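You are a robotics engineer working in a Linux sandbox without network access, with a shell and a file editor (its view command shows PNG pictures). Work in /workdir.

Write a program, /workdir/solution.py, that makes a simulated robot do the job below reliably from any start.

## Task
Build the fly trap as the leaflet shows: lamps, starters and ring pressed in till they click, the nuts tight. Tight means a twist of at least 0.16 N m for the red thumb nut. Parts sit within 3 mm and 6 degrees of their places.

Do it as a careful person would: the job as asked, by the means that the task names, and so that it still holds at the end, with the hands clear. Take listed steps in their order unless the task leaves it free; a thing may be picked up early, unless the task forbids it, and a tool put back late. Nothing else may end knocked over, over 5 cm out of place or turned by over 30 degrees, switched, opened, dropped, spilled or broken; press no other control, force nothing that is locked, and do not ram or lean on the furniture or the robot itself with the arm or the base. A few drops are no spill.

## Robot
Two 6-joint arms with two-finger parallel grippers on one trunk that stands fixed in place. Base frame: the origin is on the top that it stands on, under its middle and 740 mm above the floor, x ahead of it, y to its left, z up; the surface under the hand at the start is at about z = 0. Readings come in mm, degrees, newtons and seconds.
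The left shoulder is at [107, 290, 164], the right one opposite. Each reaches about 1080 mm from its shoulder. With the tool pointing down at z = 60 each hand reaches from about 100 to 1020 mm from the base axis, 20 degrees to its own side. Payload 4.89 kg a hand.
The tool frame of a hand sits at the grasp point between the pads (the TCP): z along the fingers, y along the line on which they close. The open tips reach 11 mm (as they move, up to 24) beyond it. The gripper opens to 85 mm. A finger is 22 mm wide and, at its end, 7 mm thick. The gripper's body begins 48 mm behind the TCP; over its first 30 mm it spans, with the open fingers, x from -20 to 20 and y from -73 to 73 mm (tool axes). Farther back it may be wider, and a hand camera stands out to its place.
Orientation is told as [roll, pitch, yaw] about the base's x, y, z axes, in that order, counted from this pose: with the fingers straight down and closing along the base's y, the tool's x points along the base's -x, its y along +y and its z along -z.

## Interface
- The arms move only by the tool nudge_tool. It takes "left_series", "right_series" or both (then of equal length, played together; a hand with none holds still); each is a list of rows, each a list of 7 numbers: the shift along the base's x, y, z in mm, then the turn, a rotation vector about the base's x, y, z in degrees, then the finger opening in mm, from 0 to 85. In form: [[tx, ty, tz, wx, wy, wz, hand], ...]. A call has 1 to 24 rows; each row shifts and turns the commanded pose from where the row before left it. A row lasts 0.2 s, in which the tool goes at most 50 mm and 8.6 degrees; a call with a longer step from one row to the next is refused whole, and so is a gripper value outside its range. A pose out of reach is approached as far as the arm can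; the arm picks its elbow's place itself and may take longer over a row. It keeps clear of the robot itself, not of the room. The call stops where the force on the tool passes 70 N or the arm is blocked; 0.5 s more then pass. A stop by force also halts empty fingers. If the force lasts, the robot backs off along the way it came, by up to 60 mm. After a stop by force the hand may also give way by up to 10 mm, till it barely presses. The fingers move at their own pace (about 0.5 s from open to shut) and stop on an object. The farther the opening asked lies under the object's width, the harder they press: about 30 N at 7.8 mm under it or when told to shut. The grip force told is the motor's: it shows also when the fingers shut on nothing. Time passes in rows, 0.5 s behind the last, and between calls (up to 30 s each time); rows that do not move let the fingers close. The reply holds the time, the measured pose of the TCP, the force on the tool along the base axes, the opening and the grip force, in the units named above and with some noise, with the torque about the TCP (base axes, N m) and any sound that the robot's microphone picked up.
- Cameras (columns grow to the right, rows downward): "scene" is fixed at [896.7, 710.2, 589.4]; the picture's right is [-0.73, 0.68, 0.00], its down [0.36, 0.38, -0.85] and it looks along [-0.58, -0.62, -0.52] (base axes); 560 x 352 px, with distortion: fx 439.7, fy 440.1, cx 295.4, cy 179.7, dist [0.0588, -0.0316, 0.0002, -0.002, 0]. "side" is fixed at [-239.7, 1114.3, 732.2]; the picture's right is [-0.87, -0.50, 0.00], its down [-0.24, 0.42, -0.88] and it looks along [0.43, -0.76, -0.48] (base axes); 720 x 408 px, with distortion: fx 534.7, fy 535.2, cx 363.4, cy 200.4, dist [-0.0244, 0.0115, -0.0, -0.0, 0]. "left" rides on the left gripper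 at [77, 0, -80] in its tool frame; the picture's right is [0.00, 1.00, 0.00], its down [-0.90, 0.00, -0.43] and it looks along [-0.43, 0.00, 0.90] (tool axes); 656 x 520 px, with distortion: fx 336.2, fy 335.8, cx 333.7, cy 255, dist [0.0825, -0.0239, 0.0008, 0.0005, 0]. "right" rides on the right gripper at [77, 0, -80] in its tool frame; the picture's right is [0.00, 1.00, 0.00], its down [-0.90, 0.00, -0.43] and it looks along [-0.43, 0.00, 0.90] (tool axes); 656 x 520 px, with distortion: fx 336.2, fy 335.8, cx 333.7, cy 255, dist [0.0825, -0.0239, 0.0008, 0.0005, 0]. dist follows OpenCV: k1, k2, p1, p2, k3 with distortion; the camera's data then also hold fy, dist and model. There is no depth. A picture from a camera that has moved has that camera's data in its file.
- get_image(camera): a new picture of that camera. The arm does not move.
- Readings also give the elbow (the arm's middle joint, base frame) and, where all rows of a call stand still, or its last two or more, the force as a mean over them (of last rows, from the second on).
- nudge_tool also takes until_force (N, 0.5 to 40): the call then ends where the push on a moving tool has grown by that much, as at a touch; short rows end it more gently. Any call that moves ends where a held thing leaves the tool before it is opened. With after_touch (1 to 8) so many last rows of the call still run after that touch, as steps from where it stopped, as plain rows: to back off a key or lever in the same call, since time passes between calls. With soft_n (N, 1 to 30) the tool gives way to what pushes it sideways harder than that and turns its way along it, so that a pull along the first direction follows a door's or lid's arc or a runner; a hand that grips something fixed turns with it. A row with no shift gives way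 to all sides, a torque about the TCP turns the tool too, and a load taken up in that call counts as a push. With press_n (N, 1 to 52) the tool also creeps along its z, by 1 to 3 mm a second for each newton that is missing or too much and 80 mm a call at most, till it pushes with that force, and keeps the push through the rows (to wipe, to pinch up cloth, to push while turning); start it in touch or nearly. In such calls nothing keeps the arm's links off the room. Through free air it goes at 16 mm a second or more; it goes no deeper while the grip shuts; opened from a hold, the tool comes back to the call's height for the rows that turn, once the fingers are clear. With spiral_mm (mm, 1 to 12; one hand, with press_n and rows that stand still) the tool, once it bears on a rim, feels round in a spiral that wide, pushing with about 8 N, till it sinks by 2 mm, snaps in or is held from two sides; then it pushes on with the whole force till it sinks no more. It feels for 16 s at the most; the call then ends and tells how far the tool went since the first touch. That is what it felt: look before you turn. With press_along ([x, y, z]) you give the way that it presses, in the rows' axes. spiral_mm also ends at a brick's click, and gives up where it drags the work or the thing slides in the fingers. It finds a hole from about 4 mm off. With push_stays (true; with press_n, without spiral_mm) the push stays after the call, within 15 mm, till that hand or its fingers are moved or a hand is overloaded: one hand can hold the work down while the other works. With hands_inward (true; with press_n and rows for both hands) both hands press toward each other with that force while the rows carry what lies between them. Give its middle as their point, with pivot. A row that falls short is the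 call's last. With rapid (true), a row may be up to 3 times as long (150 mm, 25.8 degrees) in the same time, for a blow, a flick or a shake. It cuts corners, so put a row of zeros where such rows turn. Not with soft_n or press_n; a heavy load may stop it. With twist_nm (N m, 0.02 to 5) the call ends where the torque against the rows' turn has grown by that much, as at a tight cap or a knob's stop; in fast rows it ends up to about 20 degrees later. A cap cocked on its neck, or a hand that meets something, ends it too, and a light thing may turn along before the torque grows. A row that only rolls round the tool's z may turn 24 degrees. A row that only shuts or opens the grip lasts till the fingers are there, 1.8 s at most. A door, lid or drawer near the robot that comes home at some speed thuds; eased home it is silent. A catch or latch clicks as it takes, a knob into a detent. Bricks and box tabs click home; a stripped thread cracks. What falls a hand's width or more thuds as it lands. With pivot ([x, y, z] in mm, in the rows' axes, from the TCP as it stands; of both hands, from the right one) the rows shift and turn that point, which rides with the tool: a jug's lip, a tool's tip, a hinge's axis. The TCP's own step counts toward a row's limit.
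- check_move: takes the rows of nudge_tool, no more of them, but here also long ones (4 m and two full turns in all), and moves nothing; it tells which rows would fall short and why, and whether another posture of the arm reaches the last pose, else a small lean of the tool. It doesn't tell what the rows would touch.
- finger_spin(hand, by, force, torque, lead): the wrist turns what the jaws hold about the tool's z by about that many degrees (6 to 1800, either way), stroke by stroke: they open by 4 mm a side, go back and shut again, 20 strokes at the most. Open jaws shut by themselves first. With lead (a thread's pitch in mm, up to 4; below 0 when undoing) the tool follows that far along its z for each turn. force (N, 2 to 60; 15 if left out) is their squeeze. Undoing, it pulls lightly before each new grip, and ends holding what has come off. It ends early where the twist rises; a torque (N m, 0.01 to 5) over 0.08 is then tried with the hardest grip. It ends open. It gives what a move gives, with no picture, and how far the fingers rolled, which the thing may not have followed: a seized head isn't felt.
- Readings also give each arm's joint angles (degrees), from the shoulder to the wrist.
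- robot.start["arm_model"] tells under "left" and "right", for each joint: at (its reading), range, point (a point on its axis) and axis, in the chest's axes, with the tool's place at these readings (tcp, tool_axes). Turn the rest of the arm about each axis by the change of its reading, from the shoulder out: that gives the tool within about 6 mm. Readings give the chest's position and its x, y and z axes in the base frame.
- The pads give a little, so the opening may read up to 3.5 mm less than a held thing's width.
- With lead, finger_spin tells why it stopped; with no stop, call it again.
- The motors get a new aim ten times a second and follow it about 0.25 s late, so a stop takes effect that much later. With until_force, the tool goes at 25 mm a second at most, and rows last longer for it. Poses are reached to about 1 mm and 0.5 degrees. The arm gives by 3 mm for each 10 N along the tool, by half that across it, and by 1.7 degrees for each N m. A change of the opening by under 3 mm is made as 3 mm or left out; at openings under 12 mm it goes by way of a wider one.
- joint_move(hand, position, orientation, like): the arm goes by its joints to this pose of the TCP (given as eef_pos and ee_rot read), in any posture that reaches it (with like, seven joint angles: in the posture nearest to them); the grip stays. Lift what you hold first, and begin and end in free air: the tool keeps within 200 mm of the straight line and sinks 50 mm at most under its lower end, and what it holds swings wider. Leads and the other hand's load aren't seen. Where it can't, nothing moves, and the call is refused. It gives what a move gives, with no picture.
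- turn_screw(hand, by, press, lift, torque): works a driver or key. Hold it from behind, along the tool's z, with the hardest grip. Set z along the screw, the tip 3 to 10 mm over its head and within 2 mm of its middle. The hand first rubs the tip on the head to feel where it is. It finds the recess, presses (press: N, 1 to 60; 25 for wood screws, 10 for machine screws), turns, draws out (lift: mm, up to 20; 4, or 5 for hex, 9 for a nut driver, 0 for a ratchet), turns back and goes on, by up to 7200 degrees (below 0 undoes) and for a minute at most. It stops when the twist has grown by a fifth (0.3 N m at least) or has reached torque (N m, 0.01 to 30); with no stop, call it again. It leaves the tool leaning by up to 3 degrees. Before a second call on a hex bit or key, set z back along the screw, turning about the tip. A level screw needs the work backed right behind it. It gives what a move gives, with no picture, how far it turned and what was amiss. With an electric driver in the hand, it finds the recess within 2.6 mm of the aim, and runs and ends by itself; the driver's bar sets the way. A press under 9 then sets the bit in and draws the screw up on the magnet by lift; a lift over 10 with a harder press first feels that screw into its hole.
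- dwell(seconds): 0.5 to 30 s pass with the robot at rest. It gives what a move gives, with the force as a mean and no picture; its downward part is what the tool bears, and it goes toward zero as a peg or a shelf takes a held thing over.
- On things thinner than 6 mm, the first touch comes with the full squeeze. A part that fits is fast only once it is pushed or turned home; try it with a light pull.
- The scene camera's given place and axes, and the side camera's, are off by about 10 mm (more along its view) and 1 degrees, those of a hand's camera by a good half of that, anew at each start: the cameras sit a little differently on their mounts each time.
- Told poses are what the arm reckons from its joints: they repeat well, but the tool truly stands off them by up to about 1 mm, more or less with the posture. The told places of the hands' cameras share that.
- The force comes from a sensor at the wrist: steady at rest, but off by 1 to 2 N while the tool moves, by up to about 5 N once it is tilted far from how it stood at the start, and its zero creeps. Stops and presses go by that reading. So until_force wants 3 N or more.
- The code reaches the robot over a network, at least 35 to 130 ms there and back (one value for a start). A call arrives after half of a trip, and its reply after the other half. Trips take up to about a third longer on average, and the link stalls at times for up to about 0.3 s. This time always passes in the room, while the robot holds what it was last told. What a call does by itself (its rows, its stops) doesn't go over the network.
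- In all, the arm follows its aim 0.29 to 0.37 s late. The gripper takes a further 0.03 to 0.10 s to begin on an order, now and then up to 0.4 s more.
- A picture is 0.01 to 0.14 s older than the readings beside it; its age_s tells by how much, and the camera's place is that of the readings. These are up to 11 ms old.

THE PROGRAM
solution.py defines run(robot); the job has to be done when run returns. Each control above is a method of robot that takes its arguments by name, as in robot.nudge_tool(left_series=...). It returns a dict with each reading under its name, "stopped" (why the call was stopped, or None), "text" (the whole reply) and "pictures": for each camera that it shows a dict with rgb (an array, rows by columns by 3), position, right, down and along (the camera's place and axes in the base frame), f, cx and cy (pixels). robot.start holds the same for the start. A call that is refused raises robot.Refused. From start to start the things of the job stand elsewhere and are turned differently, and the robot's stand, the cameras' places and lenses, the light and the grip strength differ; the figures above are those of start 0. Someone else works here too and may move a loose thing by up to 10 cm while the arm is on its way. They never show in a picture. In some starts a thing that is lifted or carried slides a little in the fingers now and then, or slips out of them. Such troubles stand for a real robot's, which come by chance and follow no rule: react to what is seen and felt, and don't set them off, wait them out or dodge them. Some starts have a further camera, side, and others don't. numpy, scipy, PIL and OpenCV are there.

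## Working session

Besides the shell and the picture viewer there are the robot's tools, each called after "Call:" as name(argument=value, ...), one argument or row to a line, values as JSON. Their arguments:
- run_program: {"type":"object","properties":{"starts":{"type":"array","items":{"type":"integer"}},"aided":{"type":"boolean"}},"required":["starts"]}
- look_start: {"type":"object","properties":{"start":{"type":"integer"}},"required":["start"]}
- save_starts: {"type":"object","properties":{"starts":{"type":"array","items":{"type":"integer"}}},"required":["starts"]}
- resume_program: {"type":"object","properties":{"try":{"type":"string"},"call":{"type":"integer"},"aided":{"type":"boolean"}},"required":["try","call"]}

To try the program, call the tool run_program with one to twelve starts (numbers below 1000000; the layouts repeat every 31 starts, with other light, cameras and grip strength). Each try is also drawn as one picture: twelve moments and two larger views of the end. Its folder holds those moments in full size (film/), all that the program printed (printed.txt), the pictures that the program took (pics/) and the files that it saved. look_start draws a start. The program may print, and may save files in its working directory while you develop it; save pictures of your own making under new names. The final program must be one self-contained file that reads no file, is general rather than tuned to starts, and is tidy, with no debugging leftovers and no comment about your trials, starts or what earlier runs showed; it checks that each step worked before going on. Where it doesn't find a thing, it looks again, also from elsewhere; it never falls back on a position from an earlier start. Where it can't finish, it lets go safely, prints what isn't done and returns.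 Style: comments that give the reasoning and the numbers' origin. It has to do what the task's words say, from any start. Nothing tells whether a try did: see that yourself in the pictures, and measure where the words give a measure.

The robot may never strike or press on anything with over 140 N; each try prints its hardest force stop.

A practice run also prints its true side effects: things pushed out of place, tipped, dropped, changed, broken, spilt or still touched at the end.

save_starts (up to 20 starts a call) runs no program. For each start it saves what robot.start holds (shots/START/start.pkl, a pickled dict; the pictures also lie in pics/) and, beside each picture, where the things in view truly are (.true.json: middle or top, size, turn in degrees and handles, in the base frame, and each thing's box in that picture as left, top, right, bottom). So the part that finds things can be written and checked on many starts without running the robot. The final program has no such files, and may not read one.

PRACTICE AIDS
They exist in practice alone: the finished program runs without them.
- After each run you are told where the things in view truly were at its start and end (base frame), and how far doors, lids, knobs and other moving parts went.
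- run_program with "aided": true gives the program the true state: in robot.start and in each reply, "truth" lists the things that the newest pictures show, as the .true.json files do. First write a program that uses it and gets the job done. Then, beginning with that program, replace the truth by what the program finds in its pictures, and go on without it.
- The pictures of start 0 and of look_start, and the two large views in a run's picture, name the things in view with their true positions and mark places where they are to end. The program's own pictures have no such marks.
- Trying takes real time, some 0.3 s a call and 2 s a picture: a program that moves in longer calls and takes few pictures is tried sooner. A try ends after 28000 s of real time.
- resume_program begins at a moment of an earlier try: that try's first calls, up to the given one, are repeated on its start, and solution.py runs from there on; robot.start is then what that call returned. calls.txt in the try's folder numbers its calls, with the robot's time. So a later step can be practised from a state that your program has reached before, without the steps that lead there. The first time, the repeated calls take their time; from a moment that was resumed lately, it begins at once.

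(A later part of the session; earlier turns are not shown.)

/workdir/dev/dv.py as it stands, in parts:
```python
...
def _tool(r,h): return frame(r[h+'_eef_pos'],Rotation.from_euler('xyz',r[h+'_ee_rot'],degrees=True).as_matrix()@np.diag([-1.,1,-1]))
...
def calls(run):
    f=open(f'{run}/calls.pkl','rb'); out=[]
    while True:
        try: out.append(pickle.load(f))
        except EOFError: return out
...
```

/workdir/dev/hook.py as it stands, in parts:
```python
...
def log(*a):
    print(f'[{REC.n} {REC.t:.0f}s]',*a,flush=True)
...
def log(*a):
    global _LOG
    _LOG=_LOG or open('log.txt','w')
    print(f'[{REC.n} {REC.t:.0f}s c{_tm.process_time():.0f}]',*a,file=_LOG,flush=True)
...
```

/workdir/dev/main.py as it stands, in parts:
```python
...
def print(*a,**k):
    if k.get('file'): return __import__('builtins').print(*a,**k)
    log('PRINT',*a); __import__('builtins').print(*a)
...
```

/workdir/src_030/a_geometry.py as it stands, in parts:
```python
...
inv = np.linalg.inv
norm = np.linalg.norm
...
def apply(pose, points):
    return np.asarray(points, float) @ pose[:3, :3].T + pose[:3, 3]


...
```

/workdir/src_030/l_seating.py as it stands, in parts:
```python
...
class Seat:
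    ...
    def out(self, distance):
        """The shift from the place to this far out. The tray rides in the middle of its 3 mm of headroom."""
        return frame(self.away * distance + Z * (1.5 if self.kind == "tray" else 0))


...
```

```bash
cd /workdir && grep -v "fit_\|STATE\|stop on\|heard\|twist" runs/030_start32/log.txt | head -30 | cut -c1-120; grep "SEAT" runs/030_start32/log.txt | tail -1; cat src/h_survey.py
```

```text
[116 139s c24] wall -694.0 base [375.05 -50.11  -0.48] 0.01930239052121165
[116 139s c24]    roof [ 450. -336.   11.]
[116 139s c24]    easel [ 647. -323.  130.]
[116 139s c24]    panel board [459. 237.  11.]
[116 139s c24]    post board [332. 204.   9.]
[116 139s c24]    tray [208. -54.  10.]
[116 139s c24]    lamp [232. 153.   8.]
[116 139s c24]    lamp [521.   9.   8.]
[116 139s c24]    starter [127. 306.  10.]
[116 139s c24]    starter [665. 101.  10.]
[116 139s c24]    nut [ 208. -334.    7.]
[116 139s c24]    nut [ 288. -439.    7.]
[116 139s c24]    nut [ 327. -336.    7.]
[116 139s c24]    nut [ 203. -248.    8.]
[116 139s c24]    block [255. 295.  10.]
[116 139s c24] SEAT 0 tray build_in real 347
[127 156s c25]   picked left 14.1 cost 0.0 F [-0.3  0.4 -0.1]
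[132 166s c25]   hover left watched True [-120.01    0.29   41.5    -0.1     0.11    0.18]
[151 191s c26]   seat out -0.7
[151 191s c26] SEAT 0 tray put_back real 441
[151 191s c26] SEAT 1 lamp build_in real 441
[162 211s c27]   picked right 35.9 cost 0.0 F [ 0.3  0.  -0.6]
[176 234s c29]   handed to left 11.8
[183 246s c29]   hover left watched True [-7.6  26.64 78.94 -0.17  0.01  0.09]
[202 270s c32]   seat out 0.9
[202 270s c32] SEAT 2 lamp build_in real 610
[212 286s c33]   picked left 35.9 cost 0.0 F [0.3 0.8 0.2]
[229 315s c35]   handed to right 11.8
[235 330s c35]   hover right watched True [  -7.09  -26.52   79.08    0.28    0.39 -179.82]
[254 353s c38]   seat out 0.6
[894 1992s c98] SEAT 19 ring build_in real 4764
# ----------------------------------------------------------------------------
# The survey of the table, and the cameras' calibration on the base
# ----------------------------------------------------------------------------
# Large things come first: once they are known, they can't be mistaken for the small ones.
KIT = {"roof": 1, "easel": 1, "panel rack": 1, "post rack": 1, "tray": 1, "lamp": 2, "starter": 2, "nut": 4,
       "block": 1, "ring": 1}
UNCALIBRATED = (20, 20, 15, 1.5, 1.5, 15)    # a mount is off by up to 15 mm and 1 degree


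def eye_on(target, azimuth, tilt, distance):
    """A camera pose that looks at the target, toward this heading and `tilt` degrees off straight down."""
    return frame(target) @ turn(z=azimuth) @ turn(y=-tilt) @ DOWN @ turn(z=90) @ shift(z=-distance)


def view(shop, arm, eye):
    """A shot from this camera pose, or None where the arm can't get there."""
    tool = arm.tool_for_eye(eye)
    if shop.space(arm, other_gives_way=True).gap(Posture.reaching(arm.sign, tool), arm.body(85)) < TRAVEL_GAP:
        return None
    if not arm.held:
        arm.asked = 85.0    # open fingers leave the middle of the picture free
    try:
        shop.travel(arm, tool)
    except NoWay:
        return None
    return arm.look()


def measure_table(shop, shot):
    """The table's left edge stands out against the dark floor; the wall runs along its right edge."""
    ys = np.arange(380, 950, 2.0)
    floor = vote_map([shot], "dark", Boxes(), np.arange(60, 460, 8.0), ys, 0).mean(0)
    edge = np.cumsum(floor).argmin()
    if floor[edge:edge + 30].mean() > 0.3:
        shop.wall = min(shop.wall, ys[edge] - TABLE_WIDTH + 12)
        return True
    return False


def calibrate(shop, arm):
    """Finds how the camera sits on its mount. Seen from all round, the base's many edges only stay in one place
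    if the mount is right; the hand's own finger pads tie the camera to the tool."""
    base, deck = shop.base, apply(shop.base.pose, (0, 0, DECK))
    shots, sightings = [], []
    for aside, azimuth, tilt, distance in (((0, 0), 0, 0, 290), ((40, 0), 0, 38, 290), ((0, 0), -75, 20, 290),
                                           ((0, 90), -20, 10, 330), ((0, -90), 20, 20, 330), ((0, 0), 90, 22, 290)):
        target = deck + [aside[0], arm.sign * aside[1], 0]
        shot = view(shop, arm, eye_on(target, arm.sign * azimuth, tilt, distance))
        if shot is None:
            continue
        seen = inv(shot.eye) @ base.pose
        pivot = apply(seen, (0, 0, DECK))
        fit = Fit([(shot, base.shape, lambda v: moved_about(pivot, v) @ seen, shot.robot.at(inv(shot.eye)))],
                  (20, 20, 20, 2, 2, 2), {0: (24, 1.2), 1: (24, 1.2), 2: (20, 4)})
        if fit.share > 0.75:
            shots.append(shot)
            sightings.append(moved_about(pivot, fit.values) @ seen)
    if len(shots) < 4:
        raise Trouble(f"the {arm.name} camera did not see the base often enough to be calibrated")

    def placed(values):
        return moved_about(deck, (*values[6:9], 0, 0, values[9])) @ level

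    def seen_in(shot):
        return lambda values: inv(shot.tool @ MOUNT @ displaced(values[:6])) @ placed(values)

    def misfit(values):
        corners = rectangle(60, 100, DECK)
        return np.ravel([apply(seen_in(s)(values), corners) - apply(seen, corners) for s, seen in zip(shots, sightings)])

    level = shift(*base.pose[:2, 3]) @ turn(z=heading(base.pose[:3, 0]))
    jobs = [(shot, base.shape, seen_in(shot), shot.robot.at(inv(shot.eye))) for shot in shots]
    jobs += [(shot, pads_shape(shot.opening), lambda v: inv(MOUNT @ displaced(v[:6])), Boxes()) for shot in shots[:2]]
    fit = Fit(jobs, (15, 15, 15, 2, 2, 2, 30, 30, 1.0, 5), start=least_squares(misfit, np.zeros(10)).x)
    if min(fit.shares[:len(shots)]) < 0.7:
        raise Trouble(f"the {arm.name} camera's views of the base disagree")
    arm.camera_fix, base.pose = fit.values[:6], placed(fit.values)
    return shots


def lookouts(shop):
    """Camera poses that between them show the whole table, the most telling first.
    The later ones peer in between the arms' feet, and behind the racks and the base."""
    middle = shop.wall + TABLE_WIDTH / 2
    for arm, x, y, azimuth, tilt in (
            (shop.left, 480, middle + 290, 0, 0), (shop.right, 330, middle - 300, 0, 0),
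            (shop.left, 200, 250, -60, 0), (shop.right, 200, -250, 60, 0), (shop.left, 620, middle + 100, 0, 20),
            (shop.right, 130, 250, 90, 25), (shop.left, 130, -250, -90, 25), (shop.left, 480, middle + 500, 0, 0),
            (shop.left, 380, middle - 450, -70, 25), (shop.right, 420, middle - 420, -30, 15),
            (shop.left, 330, middle + 200, -90, 0), (shop.right, 330, middle, 90, 0)):
        yield arm, eye_on((x, y, 0), azimuth, tilt, 500)


def first_look(shop):
    """Measures the table, finds the base and calibrates both cameras; returns all the shots taken."""
    for arm in shop.arms:
        arm.glide(shift(z=max(5.0, 380 - arm.tool[2, 3])) @ arm.tool, FAST)
    shots = []
    for y in (420, 560, 300):
        shots.append(view(shop, shop.left, eye_on((300, y, 0), 0, 0, 540)))
        if shots[-1] and measure_table(shop, shots[-1]):
            break
    middle = shop.wall + TABLE_WIDTH / 2
    for x, y in ((340, 40), (340, 220), (480, 40), (340, -150)):
        shots.append(view(shop, shop.left, eye_on((x, middle + y, 0), 0, 0, 520)))
        found = shots[-1] and find("base", 1, shots[-1:], [], shop.table(), UNCALIBRATED)
        if found:
            shop.base = found[0]
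            break
    else:
        raise Trouble("the base is nowhere to be seen")
    shop.things.append(shop.base)
    shots = [shot for shot in shots if shot] + calibrate(shop, shop.left) + calibrate(shop, shop.right)
    for shot in shots:
        shot.eye = shot.tool @ MOUNT @ displaced(shot.arm.camera_fix)
    return shots


def survey(shop):
    """Finds everything on the table, taking further views for as long as something is missing."""
    shop.things = []
    shots = first_look(shop)
    missing = dict(KIT)
    for count, (arm, eye) in enumerate(lookouts(shop)):
        shot = view(shop, arm, eye)
        shots += [shot] * bool(shot)
        if count == 0 or not shot:
            continue
        for kind in KIT:
            if missing[kind]:
                found = find(kind, missing[kind], shots, shop.things, shop.table())
                missing[kind] -= len(found)
                for thing in found:
                    (first, _), *load = RACKS.get(kind, [(kind, STANDING)])
                    board = Thing(first, thing.pose)
                    shop.things += [board] + [Thing(part, thing.pose @ pose, board) for part, pose in load]
        if not any(missing.values()):
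            break
    if any(missing[kind] for kind in ("easel", *RACKS)):
        raise Trouble("the racks and the leaflet were not all found, so the arms can't be moved safely")
    shop.unseen = Boxes()


def close_look(shop, points, azimuths, tilts, distances, but=(), arms=None):
    """A shot that shows these points, from the first free one of the viewpoints, or None."""
    points = np.array(points, float)
    target, blinds = points.mean(0), shop.blinds(but).grown(-0.5)
    arms = arms or sorted((arm for arm in shop.arms if not arm.held), key=lambda arm: -arm.sign * target[1])
    ranks = itertools.product(*(enumerate(choices) for choices in (azimuths, tilts, distances)))
    for (_, azimuth), (_, tilt), (_, distance) in sorted(ranks, key=lambda trio: sum(rank for rank, _ in trio)):
        eye = eye_on(target, azimuth, tilt, distance)
        if blinds.hide(eye[:3, 3], points).any(0).mean() < 0.2:
            for arm in arms:
                shot = view(shop, arm, eye)
                if shot and shot.robot.hide(shot.eye[:3, 3], points).any(0).mean() < 0.2:
                    return shot
    return None
```

```bash
cd /workdir && cat > tmp/nut1.py <<'E'
import sys; sys.path.insert(0,'dev')
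from dv import *
for run in sys.argv[1:]:
    C=calls('/workdir/runs/030_start'+run); print('==',run); last={}
    L=[l for l in open(f'/workdir/runs/030_start{run}/log.txt') if ' twist ' in l and 'finger' not in l]
    print('checks',[ (l.split()[0][1:],l.split()[4]) for k,l in enumerate(L) if k==len(L)-1 or float(L[k+1].split()[4])>float(l.split()[4])-0.5])
    for n,(name,kw,q) in enumerate(C):
        for t in q.get('truth',[]):
            if ('nut' in t['name'] or 'roof' in t['name']) and t.get('middle',[0,0,0])[2]>150:
                key=(t['name'][-4:],round(t['middle'][0]/50),round(t['middle'][1]/50)); v=[t[k] for k in t if k not in('name','box','boxes','size')][:2]
                if last.get(key)!=v: print(n,name,key,v)
                last[key]=v
E
python tmp/nut1.py 42 31 | cut -c1-150 | head -70
```

```text
== 42
checks [('897', '-15.6'), ('912', '-16.0'), ('927', '-15.8'), ('942', '-15.8')]
== 31
checks [('831', '-15.5'), ('847', '-15.8'), ('862', '-15.7'), ('877', '-15.7')]
```

```bash
cd /workdir && python - <<'E'
import sys; sys.path.insert(0,'dev')
from dv import *
C=calls('/workdir/runs/030_start42')
n=[k for k,c in enumerate(C) if c[2].get('truth')][-12]
print(n,[t for t in C[n][2]['truth'] if 'nut' in t['name']][:2])
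for n in (752,753): print(C[n][2]['text'])
E
```

```text
1017 [{'name': 'red thumb nut', 'centre': [320.0, -142.0, 165.0], 'size': [24.0, 24.0, 15.0], 'yaw': -6.0, 'tilt': 0, 'foot_top_z': [158.0, 173.0]}]
time: 1331.3
left_eef_pos: [426.8, 43.4, 188.5]
left_ee_rot: [0.5, 0.6, 3.3]
left_ft_force: [-0.8, -0.2, 1.3]
left_mean force: [-0.59, -0.02, 1.14]
left_wrist_torque: [0.05, -0.09, -0.02]
left_opening: 35.2
left_gripper_force: 0.1
left_joint angles: [31.0, 6.9, 0.0, 106.2, 112.4, 90.1, 34.3]
left_elbow: [99.9, 387.8, 586.0]
right_eef_pos: [475.2, -36.1, 261.1]
right_ee_rot: [0.4, -39.6, 120.4]
right_ft_force: [1.0, -2.1, -0.8]
right_mean force: [1.15, -2.07, -0.72]
right_wrist_torque: [0.31, 0.14, 0.01]
right_opening: 85.2
right_gripper_force: 0.0
right_joint angles: [13.0, 8.9, 0.0, 97.6, 92.1, 52.7, -112.4]
right_elbow: [122.9, -398.2, 584.0]
chest position: [0.0, -0.0, 163.9]
chest axes: [[1.0, 0.0, 0.0], [0.0, 1.0, 0.0], [0.0, 0.0, 1.0]]
fingers rolled: 226.0
strokes: 4
stopped: the twist at the wrist rose to the torque asked for
time: 1342.4
left_eef_pos: [426.8, 43.5, 188.6]
left_ee_rot: [0.4, 0.6, 0.8]
left_ft_force: [-0.5, 0.1, 0.6]
left_mean force: [-0.52, 0.01, 0.79]
left_wrist_torque: [0.0, -0.07, -0.03]
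left_opening: 35.2
left_gripper_force: 0.0
left_joint angles: [31.0, 6.9, 0.0, 106.3, 112.5, 90.0, 31.8]
left_elbow: [99.9, 387.8, 586.0]
right_eef_pos: [475.2, -36.1, 261.1]
right_ee_rot: [0.4, -39.6, 120.4]
right_ft_force: [1.1, -2.0, -0.8]
right_mean force: [1.16, -1.97, -0.71]
right_wrist_torque: [0.29, 0.15, 0.02]
right_opening: 85.2
right_gripper_force: 0.2
right_joint angles: [13.0, 8.9, 0.0, 97.6, 92.1, 52.7, -112.4]
right_elbow: [122.9, -398.2, 584.0]
chest position: [0.0, -0.0, 163.9]
chest axes: [[1.0, 0.0, 0.0], [0.0, 1.0, 0.0], [0.0, 0.0, 1.0]]
fingers rolled: 0.0
strokes: 2
stopped: the twist at the wrist rose to the torque asked for
```

```bash
cd /workdir && sed -i "s/'middle'/'centre'/g; s/v=\[t\[k\] for k in t if k not in('name','box','boxes','size')\]\[:2\]/v=[t['centre'],t['yaw']]/" tmp/nut1.py && python tmp/nut1.py 42 31 14 | cut -c1-150 | head -70
```

```text
== 42
checks [('897', '-15.6'), ('912', '-16.0'), ('927', '-15.8'), ('942', '-15.8')]
698 nudge_tool ('roof', 9, -4) [[432.0, -208.0, 223.0], -24.0]
699 nudge_tool ('roof', 8, -1) [[376.0, -50.0, 216.0], 90.0]
706 nudge_tool ('roof', 8, -1) [[376.0, -50.0, 185.0], 90.0]
712 nudge_tool ('roof', 8, -1) [[376.0, -50.0, 178.0], 90.0]
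713 nudge_tool ('roof', 8, -1) [[376.0, -50.0, 180.0], 90.0]
714 nudge_tool ('roof', 8, -1) [[376.0, -50.0, 176.0], 90.0]
715 nudge_tool ('roof', 8, -1) [[376.0, -50.0, 171.0], 90.0]
716 nudge_tool ('roof', 8, -1) [[376.0, -50.0, 165.0], 90.0]
750 finger_spin ('roof', 8, -1) [[375.0, -49.0, 165.0], 90.0]
785 nudge_tool ('roof', 8, -1) [[376.0, -49.0, 165.0], 90.0]
828 finger_spin ('roof', 8, -1) [[375.0, -49.0, 165.0], 90.0]
830 finger_spin ('roof', 8, -1) [[375.0, -49.0, 164.0], 90.0]
849 nudge_tool (' nut', 6, -3) [[322.0, -142.0, 213.0], 33.0]
857 nudge_tool (' nut', 6, -3) [[321.0, -142.0, 183.0], 33.0]
862 nudge_tool (' nut', 6, -3) [[320.0, -142.0, 183.0], 33.0]
863 nudge_tool (' nut', 6, -3) [[321.0, -142.0, 174.0], 33.0]
864 nudge_tool (' nut', 6, -3) [[322.0, -142.0, 171.0], 24.0]
871 finger_spin ('roof', 7, -1) [[374.0, -49.0, 164.0], 90.0]
871 finger_spin (' nut', 6, -3) [[321.0, -142.0, 169.0], 42.0]
872 finger_spin (' nut', 6, -3) [[321.0, -142.0, 166.0], -143.0]
873 finger_spin (' nut', 6, -3) [[320.0, -142.0, 165.0], -1.0]
874 finger_spin (' nut', 6, -3) [[320.0, -143.0, 165.0], -5.0]
889 nudge_tool (' nut', 6, -3) [[320.0, -142.0, 165.0], -5.0]
904 nudge_tool (' nut', 6, -3) [[320.0, -143.0, 165.0], -5.0]
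912 nudge_tool (' nut', 6, -3) [[320.0, -142.0, 165.0], -5.0]
913 nudge_tool (' nut', 6, -3) [[320.0, -143.0, 165.0], -5.0]
919 nudge_tool (' nut', 6, -3) [[320.0, -142.0, 165.0], -5.0]
941 nudge_tool (' nut', 6, -3) [[320.0, -142.0, 165.0], -6.0]
== 31
checks [('831', '-15.5'), ('847', '-15.8'), ('862', '-15.7'), ('877', '-15.7')]
644 nudge_tool ('roof', 8, 0) [[375.0, 0.0, 215.0], -90.0]
646 nudge_tool ('roof', 8, 0) [[375.0, -1.0, 215.0], -90.0]
651 nudge_tool ('roof', 8, 0) [[375.0, 0.0, 185.0], -90.0]
657 nudge_tool ('roof', 8, 0) [[375.0, 0.0, 175.0], -90.0]
658 nudge_tool ('roof', 8, 0) [[375.0, 0.0, 171.0], -90.0]
659 nudge_tool ('roof', 8, 0) [[376.0, 0.0, 165.0], -90.0]
692 nudge_tool ('roof', 8, 0) [[375.0, 0.0, 165.0], -90.0]
694 finger_spin ('roof', 8, 0) [[376.0, 1.0, 165.0], -90.0]
775 finger_spin ('roof', 8, 0) [[375.0, 1.0, 165.0], -90.0]
776 finger_spin ('roof', 8, 0) [[375.0, 1.0, 164.0], -90.0]
777 finger_spin ('roof', 8, 0) [[375.0, 2.0, 164.0], -90.0]
795 nudge_tool (' nut', 6, -2) [[323.0, -92.0, 213.0], -55.0]
802 nudge_tool (' nut', 6, -2) [[322.0, -92.0, 183.0], -55.0]
803 nudge_tool (' nut', 6, -2) [[322.0, -92.0, 182.0], -55.0]
807 nudge_tool (' nut', 6, -2) [[323.0, -90.0, 181.0], -55.0]
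808 nudge_tool ('roof', 7, 0) [[374.0, 2.0, 164.0], -90.0]
808 nudge_tool (' nut', 6, -2) [[322.0, -91.0, 172.0], -55.0]
809 finger_spin (' nut', 6, -2) [[321.0, -91.0, 169.0], -7.0]
810 finger_spin (' nut', 6, -2) [[320.0, -91.0, 166.0], -5.0]
811 finger_spin ('roof', 7, 0) [[373.0, 2.0, 164.0], -90.0]
811 finger_spin (' nut', 6, -2) [[320.0, -91.0, 165.0], 138.0]
812 finger_spin (' nut', 6, -2) [[320.0, -91.0, 165.0], 135.0]
823 nudge_tool ('roof', 7, 0) [[374.0, 2.0, 164.0], -90.0]
839 nudge_tool ('roof', 7, 0) [[374.0, 2.0, 164.0], -91.0]
877 nudge_tool (' nut', 6, -2) [[320.0, -91.0, 165.0], 134.0]
== 14
checks [('855', '-1.6'), ('868', '-9.2'), ('883', '-16.2'), ('895', '-9.5')]
649 nudge_tool ('roof', 8, 1) [[377.0, 50.0, 215.0], -90.0]
656 nudge_tool ('roof', 8, 1) [[376.0, 50.0, 185.0], -90.0]
662 nudge_tool ('roof', 8, 1) [[376.0, 50.0, 178.0], -90.0]
663 nudge_tool ('roof', 8, 1) [[377.0, 50.0, 180.0], -90.0]
664 nudge_tool ('roof', 8, 1) [[376.0, 50.0, 178.0], -90.0]
665 nudge_tool ('roof', 8, 1) [[377.0, 50.0, 179.0], -90.0]
666 nudge_tool ('roof', 8, 1) [[376.0, 50.0, 178.0], -90.0]
667 nudge_tool ('roof', 8, 1) [[377.0, 49.0, 180.0], -90.0]
669 nudge_tool ('roof', 8, 1) [[376.0, 50.0, 181.0], -90.0]
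670 nudge_tool ('roof', 8, 1) [[376.0, 50.0, 178.0], -90.0]
671 nudge_tool ('roof', 8, 1) [[376.0, 50.0, 180.0], -90.0]
```

```bash
cd /workdir && awk '/SEAT 11/{f=1} f' runs/030_start15/log.txt | grep -v "STATE" | head -14 | cut -c1-190; cat dev/tr.py; for s in 36 37; do grep -B7 -A5 "slipped out" runs/030_start$s/log.txt | grep -v "STATE\|fit_" | cut -c1-170; done
```

```text
[534 836s c59] SEAT 11 wide grille build_in real 1623
[538 843s c59]     fit_resting < look_again [538] [0.96] 207 [ 0.37 -0.23 -0.02  0.02  0.02  0.04] 60
[538 843s c59]     fit_resting < look_again [538] [0.98] 141 [ 0.05  0.97  0.01 -0.01  0.08 -0.  ] 65
[542 850s c59]   picked left 3.9 cost 0.0 F [-0.5  0.6 -0.6]
[544 852s c59]   > left nudge_tool ['stopped in row 5 (left hand): the held thing left the tool; the comman']
[544 852s c59] build_in:2327 / put_in:2038 / wrapper:2518 / hover:1911 / travel:1080 / go:1056 / follow:800 / nudge:790
[544 852s c59] PRINT wide grille: the wide grille slipped out of the fingers
[550 861s c59]     fit_resting < look_again [550] [0.63] 134 [-0.98 -0.1   0.15  0.   -0.   -0.04] 12
[550 861s c59]     fit_resting < look_again [550] [0.87] 52 [-0.06 -0.   -0.   -0.   -0.    0.14] 4
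[550 861s c59]   found wide grille [590.32 249.02  58.98] [-0.  0.  1.]
[555 868s c59]     fit_resting < look_again [555] [0.91] 209 [ 1.08 -0.3  -0.04 -0.01  0.01  0.05] 51
[555 868s c59]     fit_resting < look_again [555] [0.31] 184 [ 0.51 -0.03 -0.    0.    0.   -0.95] -7
[555 868s c59]     fit_resting < look_again [555] [0.32] 184 [ 0.45 -1.59 -0.    0.    0.   -0.99] -6
[555 868s c59] build_in:2324 / take:2282 / wrapper:2518 / pick:1655
"""tr.py RUN NAME n1 n2.. : the true pose of the things called NAME that are highest, at those calls"""
import sys,pickle
f=open(f'/workdir/runs/{sys.argv[1]}/calls.pkl','rb'); C=[]
while True:
    try: C.append(pickle.load(f))
    except EOFError: break
import numpy as np
for n in map(int,sys.argv[3:]):
    r=C[n][2]; T=[t for t in r.get('truth',[]) if sys.argv[2] in t['name'] and 'centre' in t]
    hands=[np.array(r[h+'_eef_pos']) for h in ('left','right') if r.get(h+'_opening',99)<50]
    if T and hands:
        t,h=min(((t,h) for t in T for h in hands),key=lambda p:np.linalg.norm(p[0]['centre']-p[1]))
        print(n,C[n][0][:6],'centre',t['centre'],'yaw',t['yaw'],'tilt',t['tilt'],'minus tcp',(t['centre']-h).round(1))
[621 952s c66] SEAT 12 narrow grille build_in real 1724
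[629 966s c66]   > left nudge_tool ['stopped in row 7 (left hand): the held thing left the tool; the comman']
[629 966s c66] build_in:2324 / take:2282 / wrapper:2518 / pick:1662 / glide:807 / follow:800 / nudge:790
[629 966s c66] PRINT narrow grille: the narrow grille slipped out of the fingers
[635 975s c66]   found narrow grille [446.21 237.28  59.81] [0. 0. 1.]
[636 986s c66] SEAT 12 narrow grille build_in real 1871
[645 1003s c67]   > left nudge_tool ['stopped in row 7 (left hand): the held thing left the tool; the comman']
[645 1003s c67] build_in:2324 / take:2282 / wrapper:2518 / pick:1662 / glide:807 / follow:800 / nudge:790
[645 1003s c67] PRINT narrow grille: the narrow grille slipped out of the fingers
[651 1011s c67]   found narrow grille [519.19 300.71  60.28] [-0.  0.  1.]
--
[834 1620s c88] SEAT 17 nut build_in real 3517
[844 1637s c89]   picked left 23.1 cost 1.0 F [-1.  -0.3  0.9]
[846 1641s c89]   > left nudge_tool ['heard: thud', 'stopped in row 14 (left hand): the held thing left the tool; the comma']
[846 1641s c89] build_in:2327 / put_in:2038 / wrapper:2518 / hover:1911 / travel:1080 / go:1056 / follow:800 / nudge:790
[846 1641s c89] PRINT nut: the nut slipped out of the fingers
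[853 1652s c89]   found nut [ 163.65 -401.11   11.6 ] [-1.  0. -0.]
[864 1669s c90]   picked left 23.1 cost 1.0 F [-0.7  0.9  0.8]
[869 1680s c90]   hover left watched True [-52.81  93.26 203.24   0.09  -0.28 -60.3 ]
```

View /workdir/runs/030_start15/film.png

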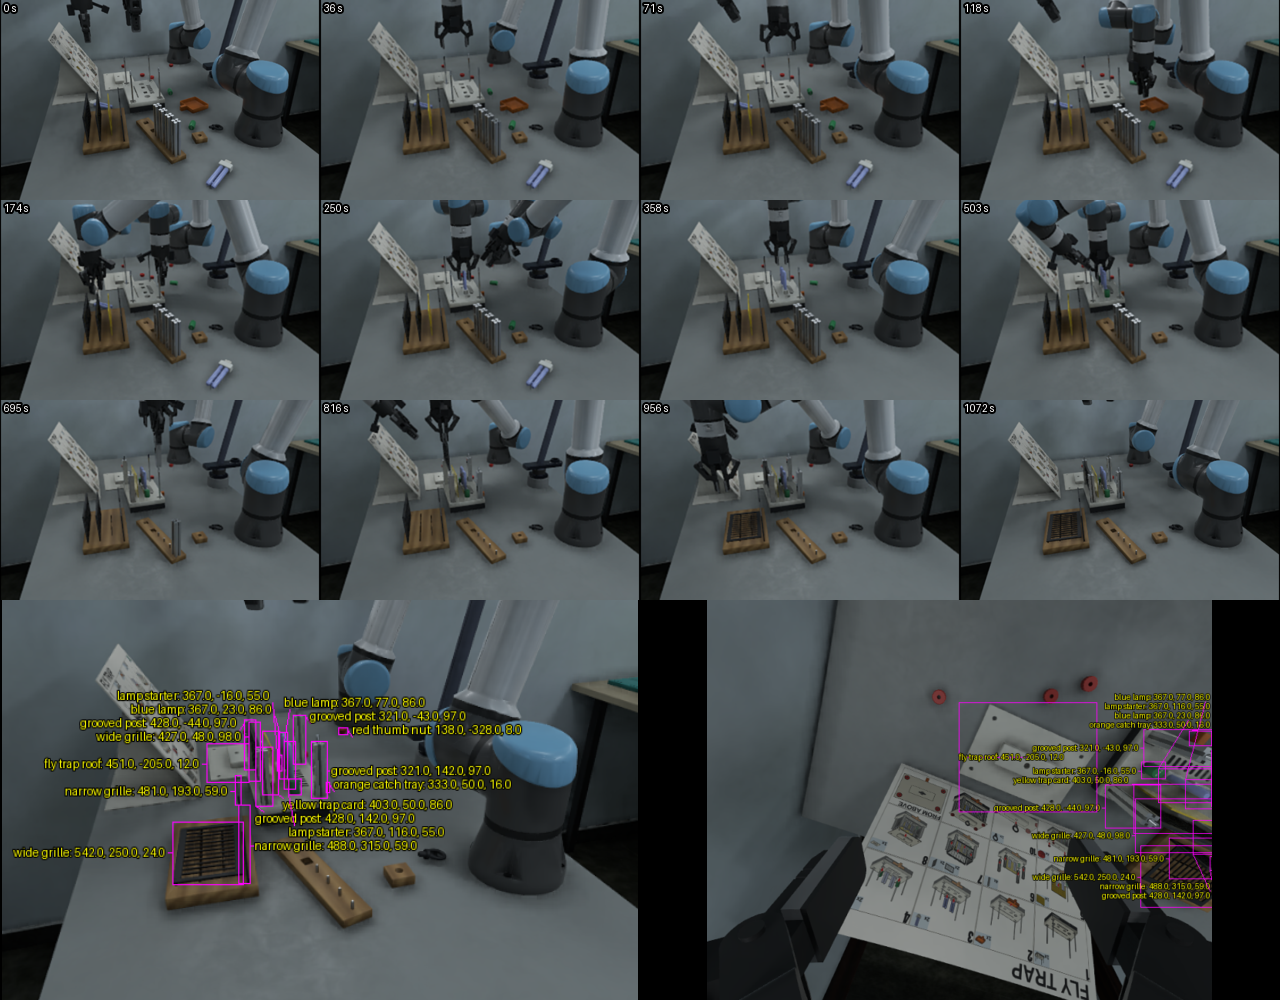

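```bash
cd /workdir && grep -c "slipped out" runs/026*/log.txt runs/030*/log.txt | grep -v ":0"; cat > tmp/slips.py <<'E'
import sys; sys.path.insert(0,'dev')
from dv import *
for run in sorted(glob.glob('/workdir/runs/026*')+glob.glob('/workdir/runs/030*')):
    C=calls(run); out=[]; prev={}
    for n,(name,kw,q) in enumerate(C):
        if 'left_eef_pos' not in q or name!='nudge_tool': continue
        for h in ('left','right'):
            if q[h+'_gripper_force']<5 or not q.get('truth'): prev.pop(h,None); continue
            tl=_tool(q,h); T=[t for t in q['truth'] if 'centre' in t]
            if h+'_series' not in kw: continue
            cand=[(norm(t['centre']-tl[:3,3]),t) for t in T]
            if h in prev:
                nm,rel,n0=prev[h]; c=[(norm(apply(inv(tl),t['centre'])-rel),t) for t in T if t['name']==nm]
                if c:
                    d,t=min(c,key=lambda p:p[0]); r=apply(inv(tl),t['centre'])
                    if 4<d<60 and abs(r[1]-rel[1])<2.5: out.append(f"{n}(+{n-n0}) {nm.split()[-1]} {(r-rel).round().astype(int)[[0,2]]}"+('OUT' if 'left the tool' in q['text'] else ''))
                    if d<60: prev[h]=(nm,r,n0)
            elif cand:
                cand=[(d,t) for d,t in cand if abs(apply(inv(tl),t['centre'])[1])<3 and d<75]
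                if cand: d,t=min(cand,key=lambda p:p[0]); prev[h]=(t['name'],apply(inv(tl),t['centre']),n)
    print(run[-11:],out[:9])
E
python tmp/slips.py | cut -c1-330
```

```text
runs/026_start1/log.txt:1
runs/026_start11/log.txt:1
runs/026_start2/log.txt:1
runs/026_start4/log.txt:1
runs/026_start8/log.txt:2
runs/030_start15/log.txt:1
runs/030_start36/log.txt:1
runs/030_start37/log.txt:2Traceback (most recent call last):
  File "/workdir/tmp/slips.py", line 9, in <module>
    tl=_tool(q,h); T=[t for t in q['truth'] if 'centre' in t]
       ^^^^^
NameError: name '_tool' is not defined. Did you mean: 'bool'?
```

```bash
cd /workdir && sed -i '1s/.*/exec(open("dev\/dv.py").read())/; 2d' tmp/slips.py && python tmp/slips.py | cut -c1-330; grep -h -B1 "slipped out" runs/026*/log.txt | cut -c1-150 | grep -v "^--"
```

```text
/026_start1 ['349(+3) card [1 6]', '658(+5) roof [0 5]', '863(+6) roof [ 0 -8]', '865(+8) roof [ 0 -9]']
026_start10 ['710(+5) roof [0 6]', '897(+5) roof [ 0 11]', '899(+7) roof [0 6]', '906(+14) roof [  1 -17]', '911(+19) roof [ 0 11]', '913(+21) roof [0 7]', '920(+28) roof [  0 -18]', '925(+33) roof [ 0 11]', '927(+35) roof [0 7]']
026_start11 ['309(+1) starter [ -7 -11]', '311(+3) starter [19 33]', '347(+1) starter [ -6 -10]', '389(+1) starter [ -6 -11]', '431(+1) starter [ -7 -11]', '433(+3) starter [18 33]', '833(+10) grille [ 6 -3]', '848(+25) grille [ 4 -4]', '853(+30) grille [ 6 -9]']
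026_start13 ['589(+3) grille [0 7]', '878(+6) roof [  0 -10]', '879(+7) roof [ 0 -5]']
/026_start2 []
/026_start3 ['540(+12) grille [ 5 -1]', '618(+12) grille [ 4 -3]', '633(+27) grille [ 3 -4]', '648(+42) grille [ 3 -3]', '653(+47) grille [ 6 -9]', '667(+61) grille [ 1 -5]', '963(+5) roof [ 0 11]', '965(+7) roof [0 7]', '972(+14) roof [  0 -18]']
/026_start4 ['486(+1) grille [ 3 30]OUT', '487(+2) grille [ 0 25]', '535(+3) grille [0 4]', '575(+12) grille [ 5 -2]', '649(+3) roof [0 5]']
/026_start5 ['839(+5) roof [ 0 12]', '841(+7) roof [0 6]', '848(+14) roof [  0 -18]', '854(+20) roof [  0 -12]']
/026_start6 ['827(+6) roof [  0 -12]']
/026_start7 ['381(+1) post [ 0 20]', '604(+5) grille [0 5]', '926(+6) roof [  0 -11]', '927(+7) roof [ 0 -4]']
/026_start8 ['487(+1) post [ 1 30]OUT', '488(+2) post [ 0 25]', '489(+3) post [ 0 26]', '865(+6) roof [  0 -11]', '894(+35) roof [ 1 26]', '903(+44) roof [  1 -19]', '909(+50) roof [  0 -11]', '939(+80) roof [ 0 23]', '948(+89) roof [  0 -17]']
/026_start9 ['869(+11) roof [  0 -12]']
030_start12 ['950(+6) roof [  0 -11]', '951(+7) roof [ 0 -5]']
030_start14 ['939(+6) roof [  1 -11]', '940(+7) roof [ 0 -5]']
030_start15 ['410(+1) post [ 2 24]', '511(+5) grille [0 4]']
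030_start31 ['922(+6) roof [  0 -11]', '924(+8) roof [ 0 -5]']
030_start32 []
030_start33 ['926(+6) roof [  0 -11]']
030_start34 ['926(+5) roof [0 9]', '928(+7) roof [15 18]', '935(+14) roof [-10 -30]', '940(+19) roof [4 0]', '969(+48) roof [ 2 12]', '971(+50) roof [ 5 19]', '981(+60) roof [-15   3]', '988(+67) roof [  0 -30]', '993(+72) roof [0 7]']
030_start35 ['897(+5) roof [0 5]']
030_start36 ['567(+3) grille [-1  5]', '629(+1) grille [-1 35]OUT', '630(+2) grille [ 0 25]', '644(+1) grille [ 0 13]', '994(+5) roof [0 9]', '996(+7) roof [14 18]', '1005(+16) roof [-14   2]', '1012(+23) roof [  0 -30]', '1018(+29) roof [  0 -11]']
030_start37 ['646(+2) grille [ 0 26]', '700(+6) grille [0 7]', '1082(+6) roof [ 1 -8]', '1084(+8) roof [ 1 -9]']
030_start39 ['202(+1) lamp [ -1 -24]']
030_start42 ['1015(+5) roof [0 5]']
[784 1156s c69] STATE trouble784 784
[784 1156s c69] PRINT nut: the nut slipped out of the fingers
[894 1374s c82] STATE trouble894 894
[894 1374s c82] PRINT roof: the roof slipped out of the fingers
[890 1332s c80] STATE trouble890 890
[890 1332s c80] PRINT ring: the ring slipped out of the fingers
[486 729s c46] STATE trouble486 486
[486 729s c46] PRINT wide grille: the wide grille slipped out of the fingers
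[99 125s c14] STATE trouble99 99
[99 125s c14] PRINT tray: the tray slipped out of the fingers
[487 716s c41] STATE trouble487 487
[487 716s c41] PRINT post: the post slipped out of the fingers
```

```bash
cd /workdir && awk '/SEAT 19/{f=1} f' runs/030_start34/log.txt | grep -v "STATE\|no spot\|set_down\|twist\|fit_trap" | head -48 | cut -c1-170; ls runs/030_start42/f10[01]*; cat dev/mont.py
```

```text
[830 1877s c94] SEAT 19 ring build_in real 4432
[890 1956s c94]     fit_resting < look_again [890] [0.9] 100 [-0.08  0.88  0.01 -0.   -0.01  0.6 ] 39
[894 1962s c94]   picked left 10.0 cost 0.0 F [ 0.3 -0.3  0.4]
[906 1978s c95]     fit_held < measure_grip [904, 906] [0.67 0.56] 142 [ 0.85  0.02 -0.73 -0.    0.03  0.  ] 32
[906 1978s c95]     fit_resting < hand_over [906] [0.57] 108 [ 0.07 -0.07  0.09  0.02 -0.25  0.2 ] 23
[911 1986s c95]   handed to right 6.8
[916 1995s c95]   hover right watched True [   0.13   -0.55  211.38    0.23    0.2  -179.89]
[920 1997s c96]     fit_held < measure_grip [918, 920] [1. 1.] 14 [ 0.09 -0.02 -0.6   0.   -0.24 -0.  ] 8
[925 2001s c96]     fit_held < measure_grip [923, 925] [0.17 0.14] 19 [ 2.32  0.01  1.22 -0.    0.48  0.  ] -3
[925 2001s c97] build_in:2327 / put_in:2045 / line_up:1839 / measure_grip:1738
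[925 2001s c97] PRINT ring: the ring has turned in the fingers
[930 2008s c97]   hover right watched True [  0.04   0.05 211.03   0.46  -0.2  179.93]
[934 2010s c98]     fit_held < measure_grip [932, 934] [1.   0.33] 23 [-2.78 -0.   -1.78  0.   -0.58 -0.  ] 6
[939 2016s c99]     fit_held < measure_grip [937, 939] [0.56 0.33] 28 [ 3.85 -0.02  1.43  0.    0.73 -0.  ] 5
[941 2020s c100]    stop on way to -4: out 13.8 [  0.18   0.05 177.01  -0.12   0.49 179.96] F [-0.6  0.4 -0.5]
[943 2023s c100]    stop on way to -4: out 13.7 [  0.18  -0.23 176.94  -0.12  -0.61 179.95] F [ 0.21  0.9  -0.2 ]
[945 2026s c100]    stop on way to -4: out 13.6 [  -1.03    0.35  176.83   -0.5     0.13 -179.56] F [-0.09  1.2  -0.1 ]
[947 2028s c100]    stop on way to -4: out 13.6 [ -0.12  -0.55 176.81  -0.12   0.49 179.96] F [ 0.3  0.7 -0.8]
[949 2031s c100]    stop on way to -4: out 13.9 [  0.9    0.56 177.14  -0.12  -0.6  179.45] F [ 0.11  0.7  -0.3 ]
[951 2034s c100]    stop on way to -4: out 13.8 [  -0.5     0.25  177.01   -0.03   -0.49 -179.62] F [-0.1  0.3 -0.1]
[953 2036s c100]    stop on way to -4: out 13.7 [   0.89   -1.06  176.91   -0.03   -0.49 -179.62] F [ 0.1  0.4 -0.4]
[955 2039s c100]    stop on way to -4: out 13.7 [ -0.78   0.55 176.94   0.03  -0.76 179.77] F [-0.5  0.7 -0.6]
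[957 2042s c100]    stop on way to -4: out 13.7 [ -0.65   0.25 176.93  -0.42  -0.13 179.32] F [-0.2  0.4 -0.5]
[959 2045s c100]    stop on way to -4: out 14.1 [   2.38   -0.07  177.31   -0.03   -0.49 -179.02] F [ 0.   0.4 -0.6]
[961 2047s c100]    stop on way to -4: out 13.9 [  -1.62    0.85  177.13   -0.5     0.13 -179.56] F [ 0.21  0.8  -0.1 ]
[963 2050s c100]    stop on way to -4: out 13.4 [ -0.15  -1.03 176.62  -0.42   0.02 179.02] F [ 0.1  0.6 -0.5]
[965 2053s c100]    stop on way to -4: out 14.1 [  0.56   1.19 177.33   0.19  -0.45 179.49] F [-0.1  0.6  0. ]
[967 2056s c100]    stop on way to -4: out 13.5 [  -0.53   -1.02  176.71   -0.03   -0.64 -178.92] F [-0.7   0.51 -0.7 ]
[968 2057s c100] build_in:2327 / put_in:2046 / slide_home:1968
[968 2057s c100] PRINT ring: the ring does not go in
[973 2064s c100]   hover right watched True [ -0.     0.22 211.23  -0.12  -0.14 179.96]
[977 2066s c101]     fit_held < measure_grip [975, 977] [1.   0.15] 44 [-3.28  0.   -2.44 -0.   -0.8   0.  ] 2
[977 2066s c102] build_in:2327 / put_in:2045 / line_up:1839 / measure_grip:1738
[977 2066s c102] PRINT ring: the ring has turned in the fingers
[983 2074s c102]   hover right watched True [ -0.1   -0.11 210.93   0.23  -0.35 179.89]
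[987 2077s c103]     fit_held < measure_grip [985, 987] [0.   0.85] 17 [-0.45 -0.   -0.4   0.   -0.14  0.  ] 5
[992 2082s c104]     fit_held < measure_grip [990, 992] [0.   0.92] 14 [ 0.09 -0.   -0.37  0.   -0.01  0.  ] 5
[992 2082s c105] build_in:2327 / put_in:2045 / line_up:1839 / measure_grip:1738
[992 2082s c105] PRINT ring: the ring has turned in the fingers
[999 2099s c105]   hover right watched True [  -0.03    0.51  210.55    0.49   -0.21 -179.88]
[1003 2101s c106]     fit_held < measure_grip [1001, 1003] [0.04 0.38] 32 [ 0.21 -0.    0.22  0.    0.   -0.  ] -5
[1008 2106s c107]     fit_held < measure_grip [1006, 1008] [0.55 0.08] 35 [ 2.97  0.03  1.72 -0.    0.57  0.  ] 1
[1010 2112s c108]    stop on way to -4: out 8.8 [  -0.19   -0.65  171.97   -0.18    0.29 -179.93] F [ 0.31  1.   -0.2 ]
[1012 2115s c108]    stop on way to -4: out 10.1 [   0.15    0.41  173.33    0.28   -0.18 -179.89] F [ 0.11  0.9  -0.4 ]
[1014 2119s c108]    stop on way to -4: out 10.0 [   0.03    0.27  173.16    0.28    0.14 -179.79] F [0.4 0.4 0.8]
[1016 2124s c108]    stop on way to -4: out 4.6 [   0.11   -1.76  167.77   -0.34   -1.12 -179.81] F [0.01 1.4  0.  ]
[1017 2127s c108]    stop on way to -14: out 4.4 [   0.2    -1.59  167.63   -0.34   -0.18 -179.81] F [-0.09  1.3   0.2 ]
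[1018 2130s c108]    stop on way to -17: out 4.2 [   0.2    -1.59  167.43   -0.34   -0.18 -179.81] F [-0.09  1.8   0.  ]
runs/030_start42/f1009_fit_held_1007.jpg
runs/030_start42/f1009_fit_trap_1007.jpg
runs/030_start42/f1009_fit_trap_1009.jpg
runs/030_start42/f1014_fit_held_1012.jpg
runs/030_start42/f1014_fit_trap_1012.jpg
runs/030_start42/f1014_fit_trap_1014.jpg
import sys
from PIL import Image, ImageDraw
out=sys.argv[1]; cols=int(sys.argv[2]); fs=sys.argv[3:]
ims=[Image.open(f).convert('RGB') for f in fs]
w=max(i.size[0] for i in ims); h=max(i.size[1] for i in ims)
M=Image.new('RGB',(w*cols,h*((len(ims)+cols-1)//cols)))
for k,(im,f) in enumerate(zip(ims,fs)):
    ImageDraw.Draw(im).text((3,3),f.split('/')[-1],fill=(255,255,0)); M.paste(im,((k%cols)*w,(k//cols)*h))
M.save(out)
```

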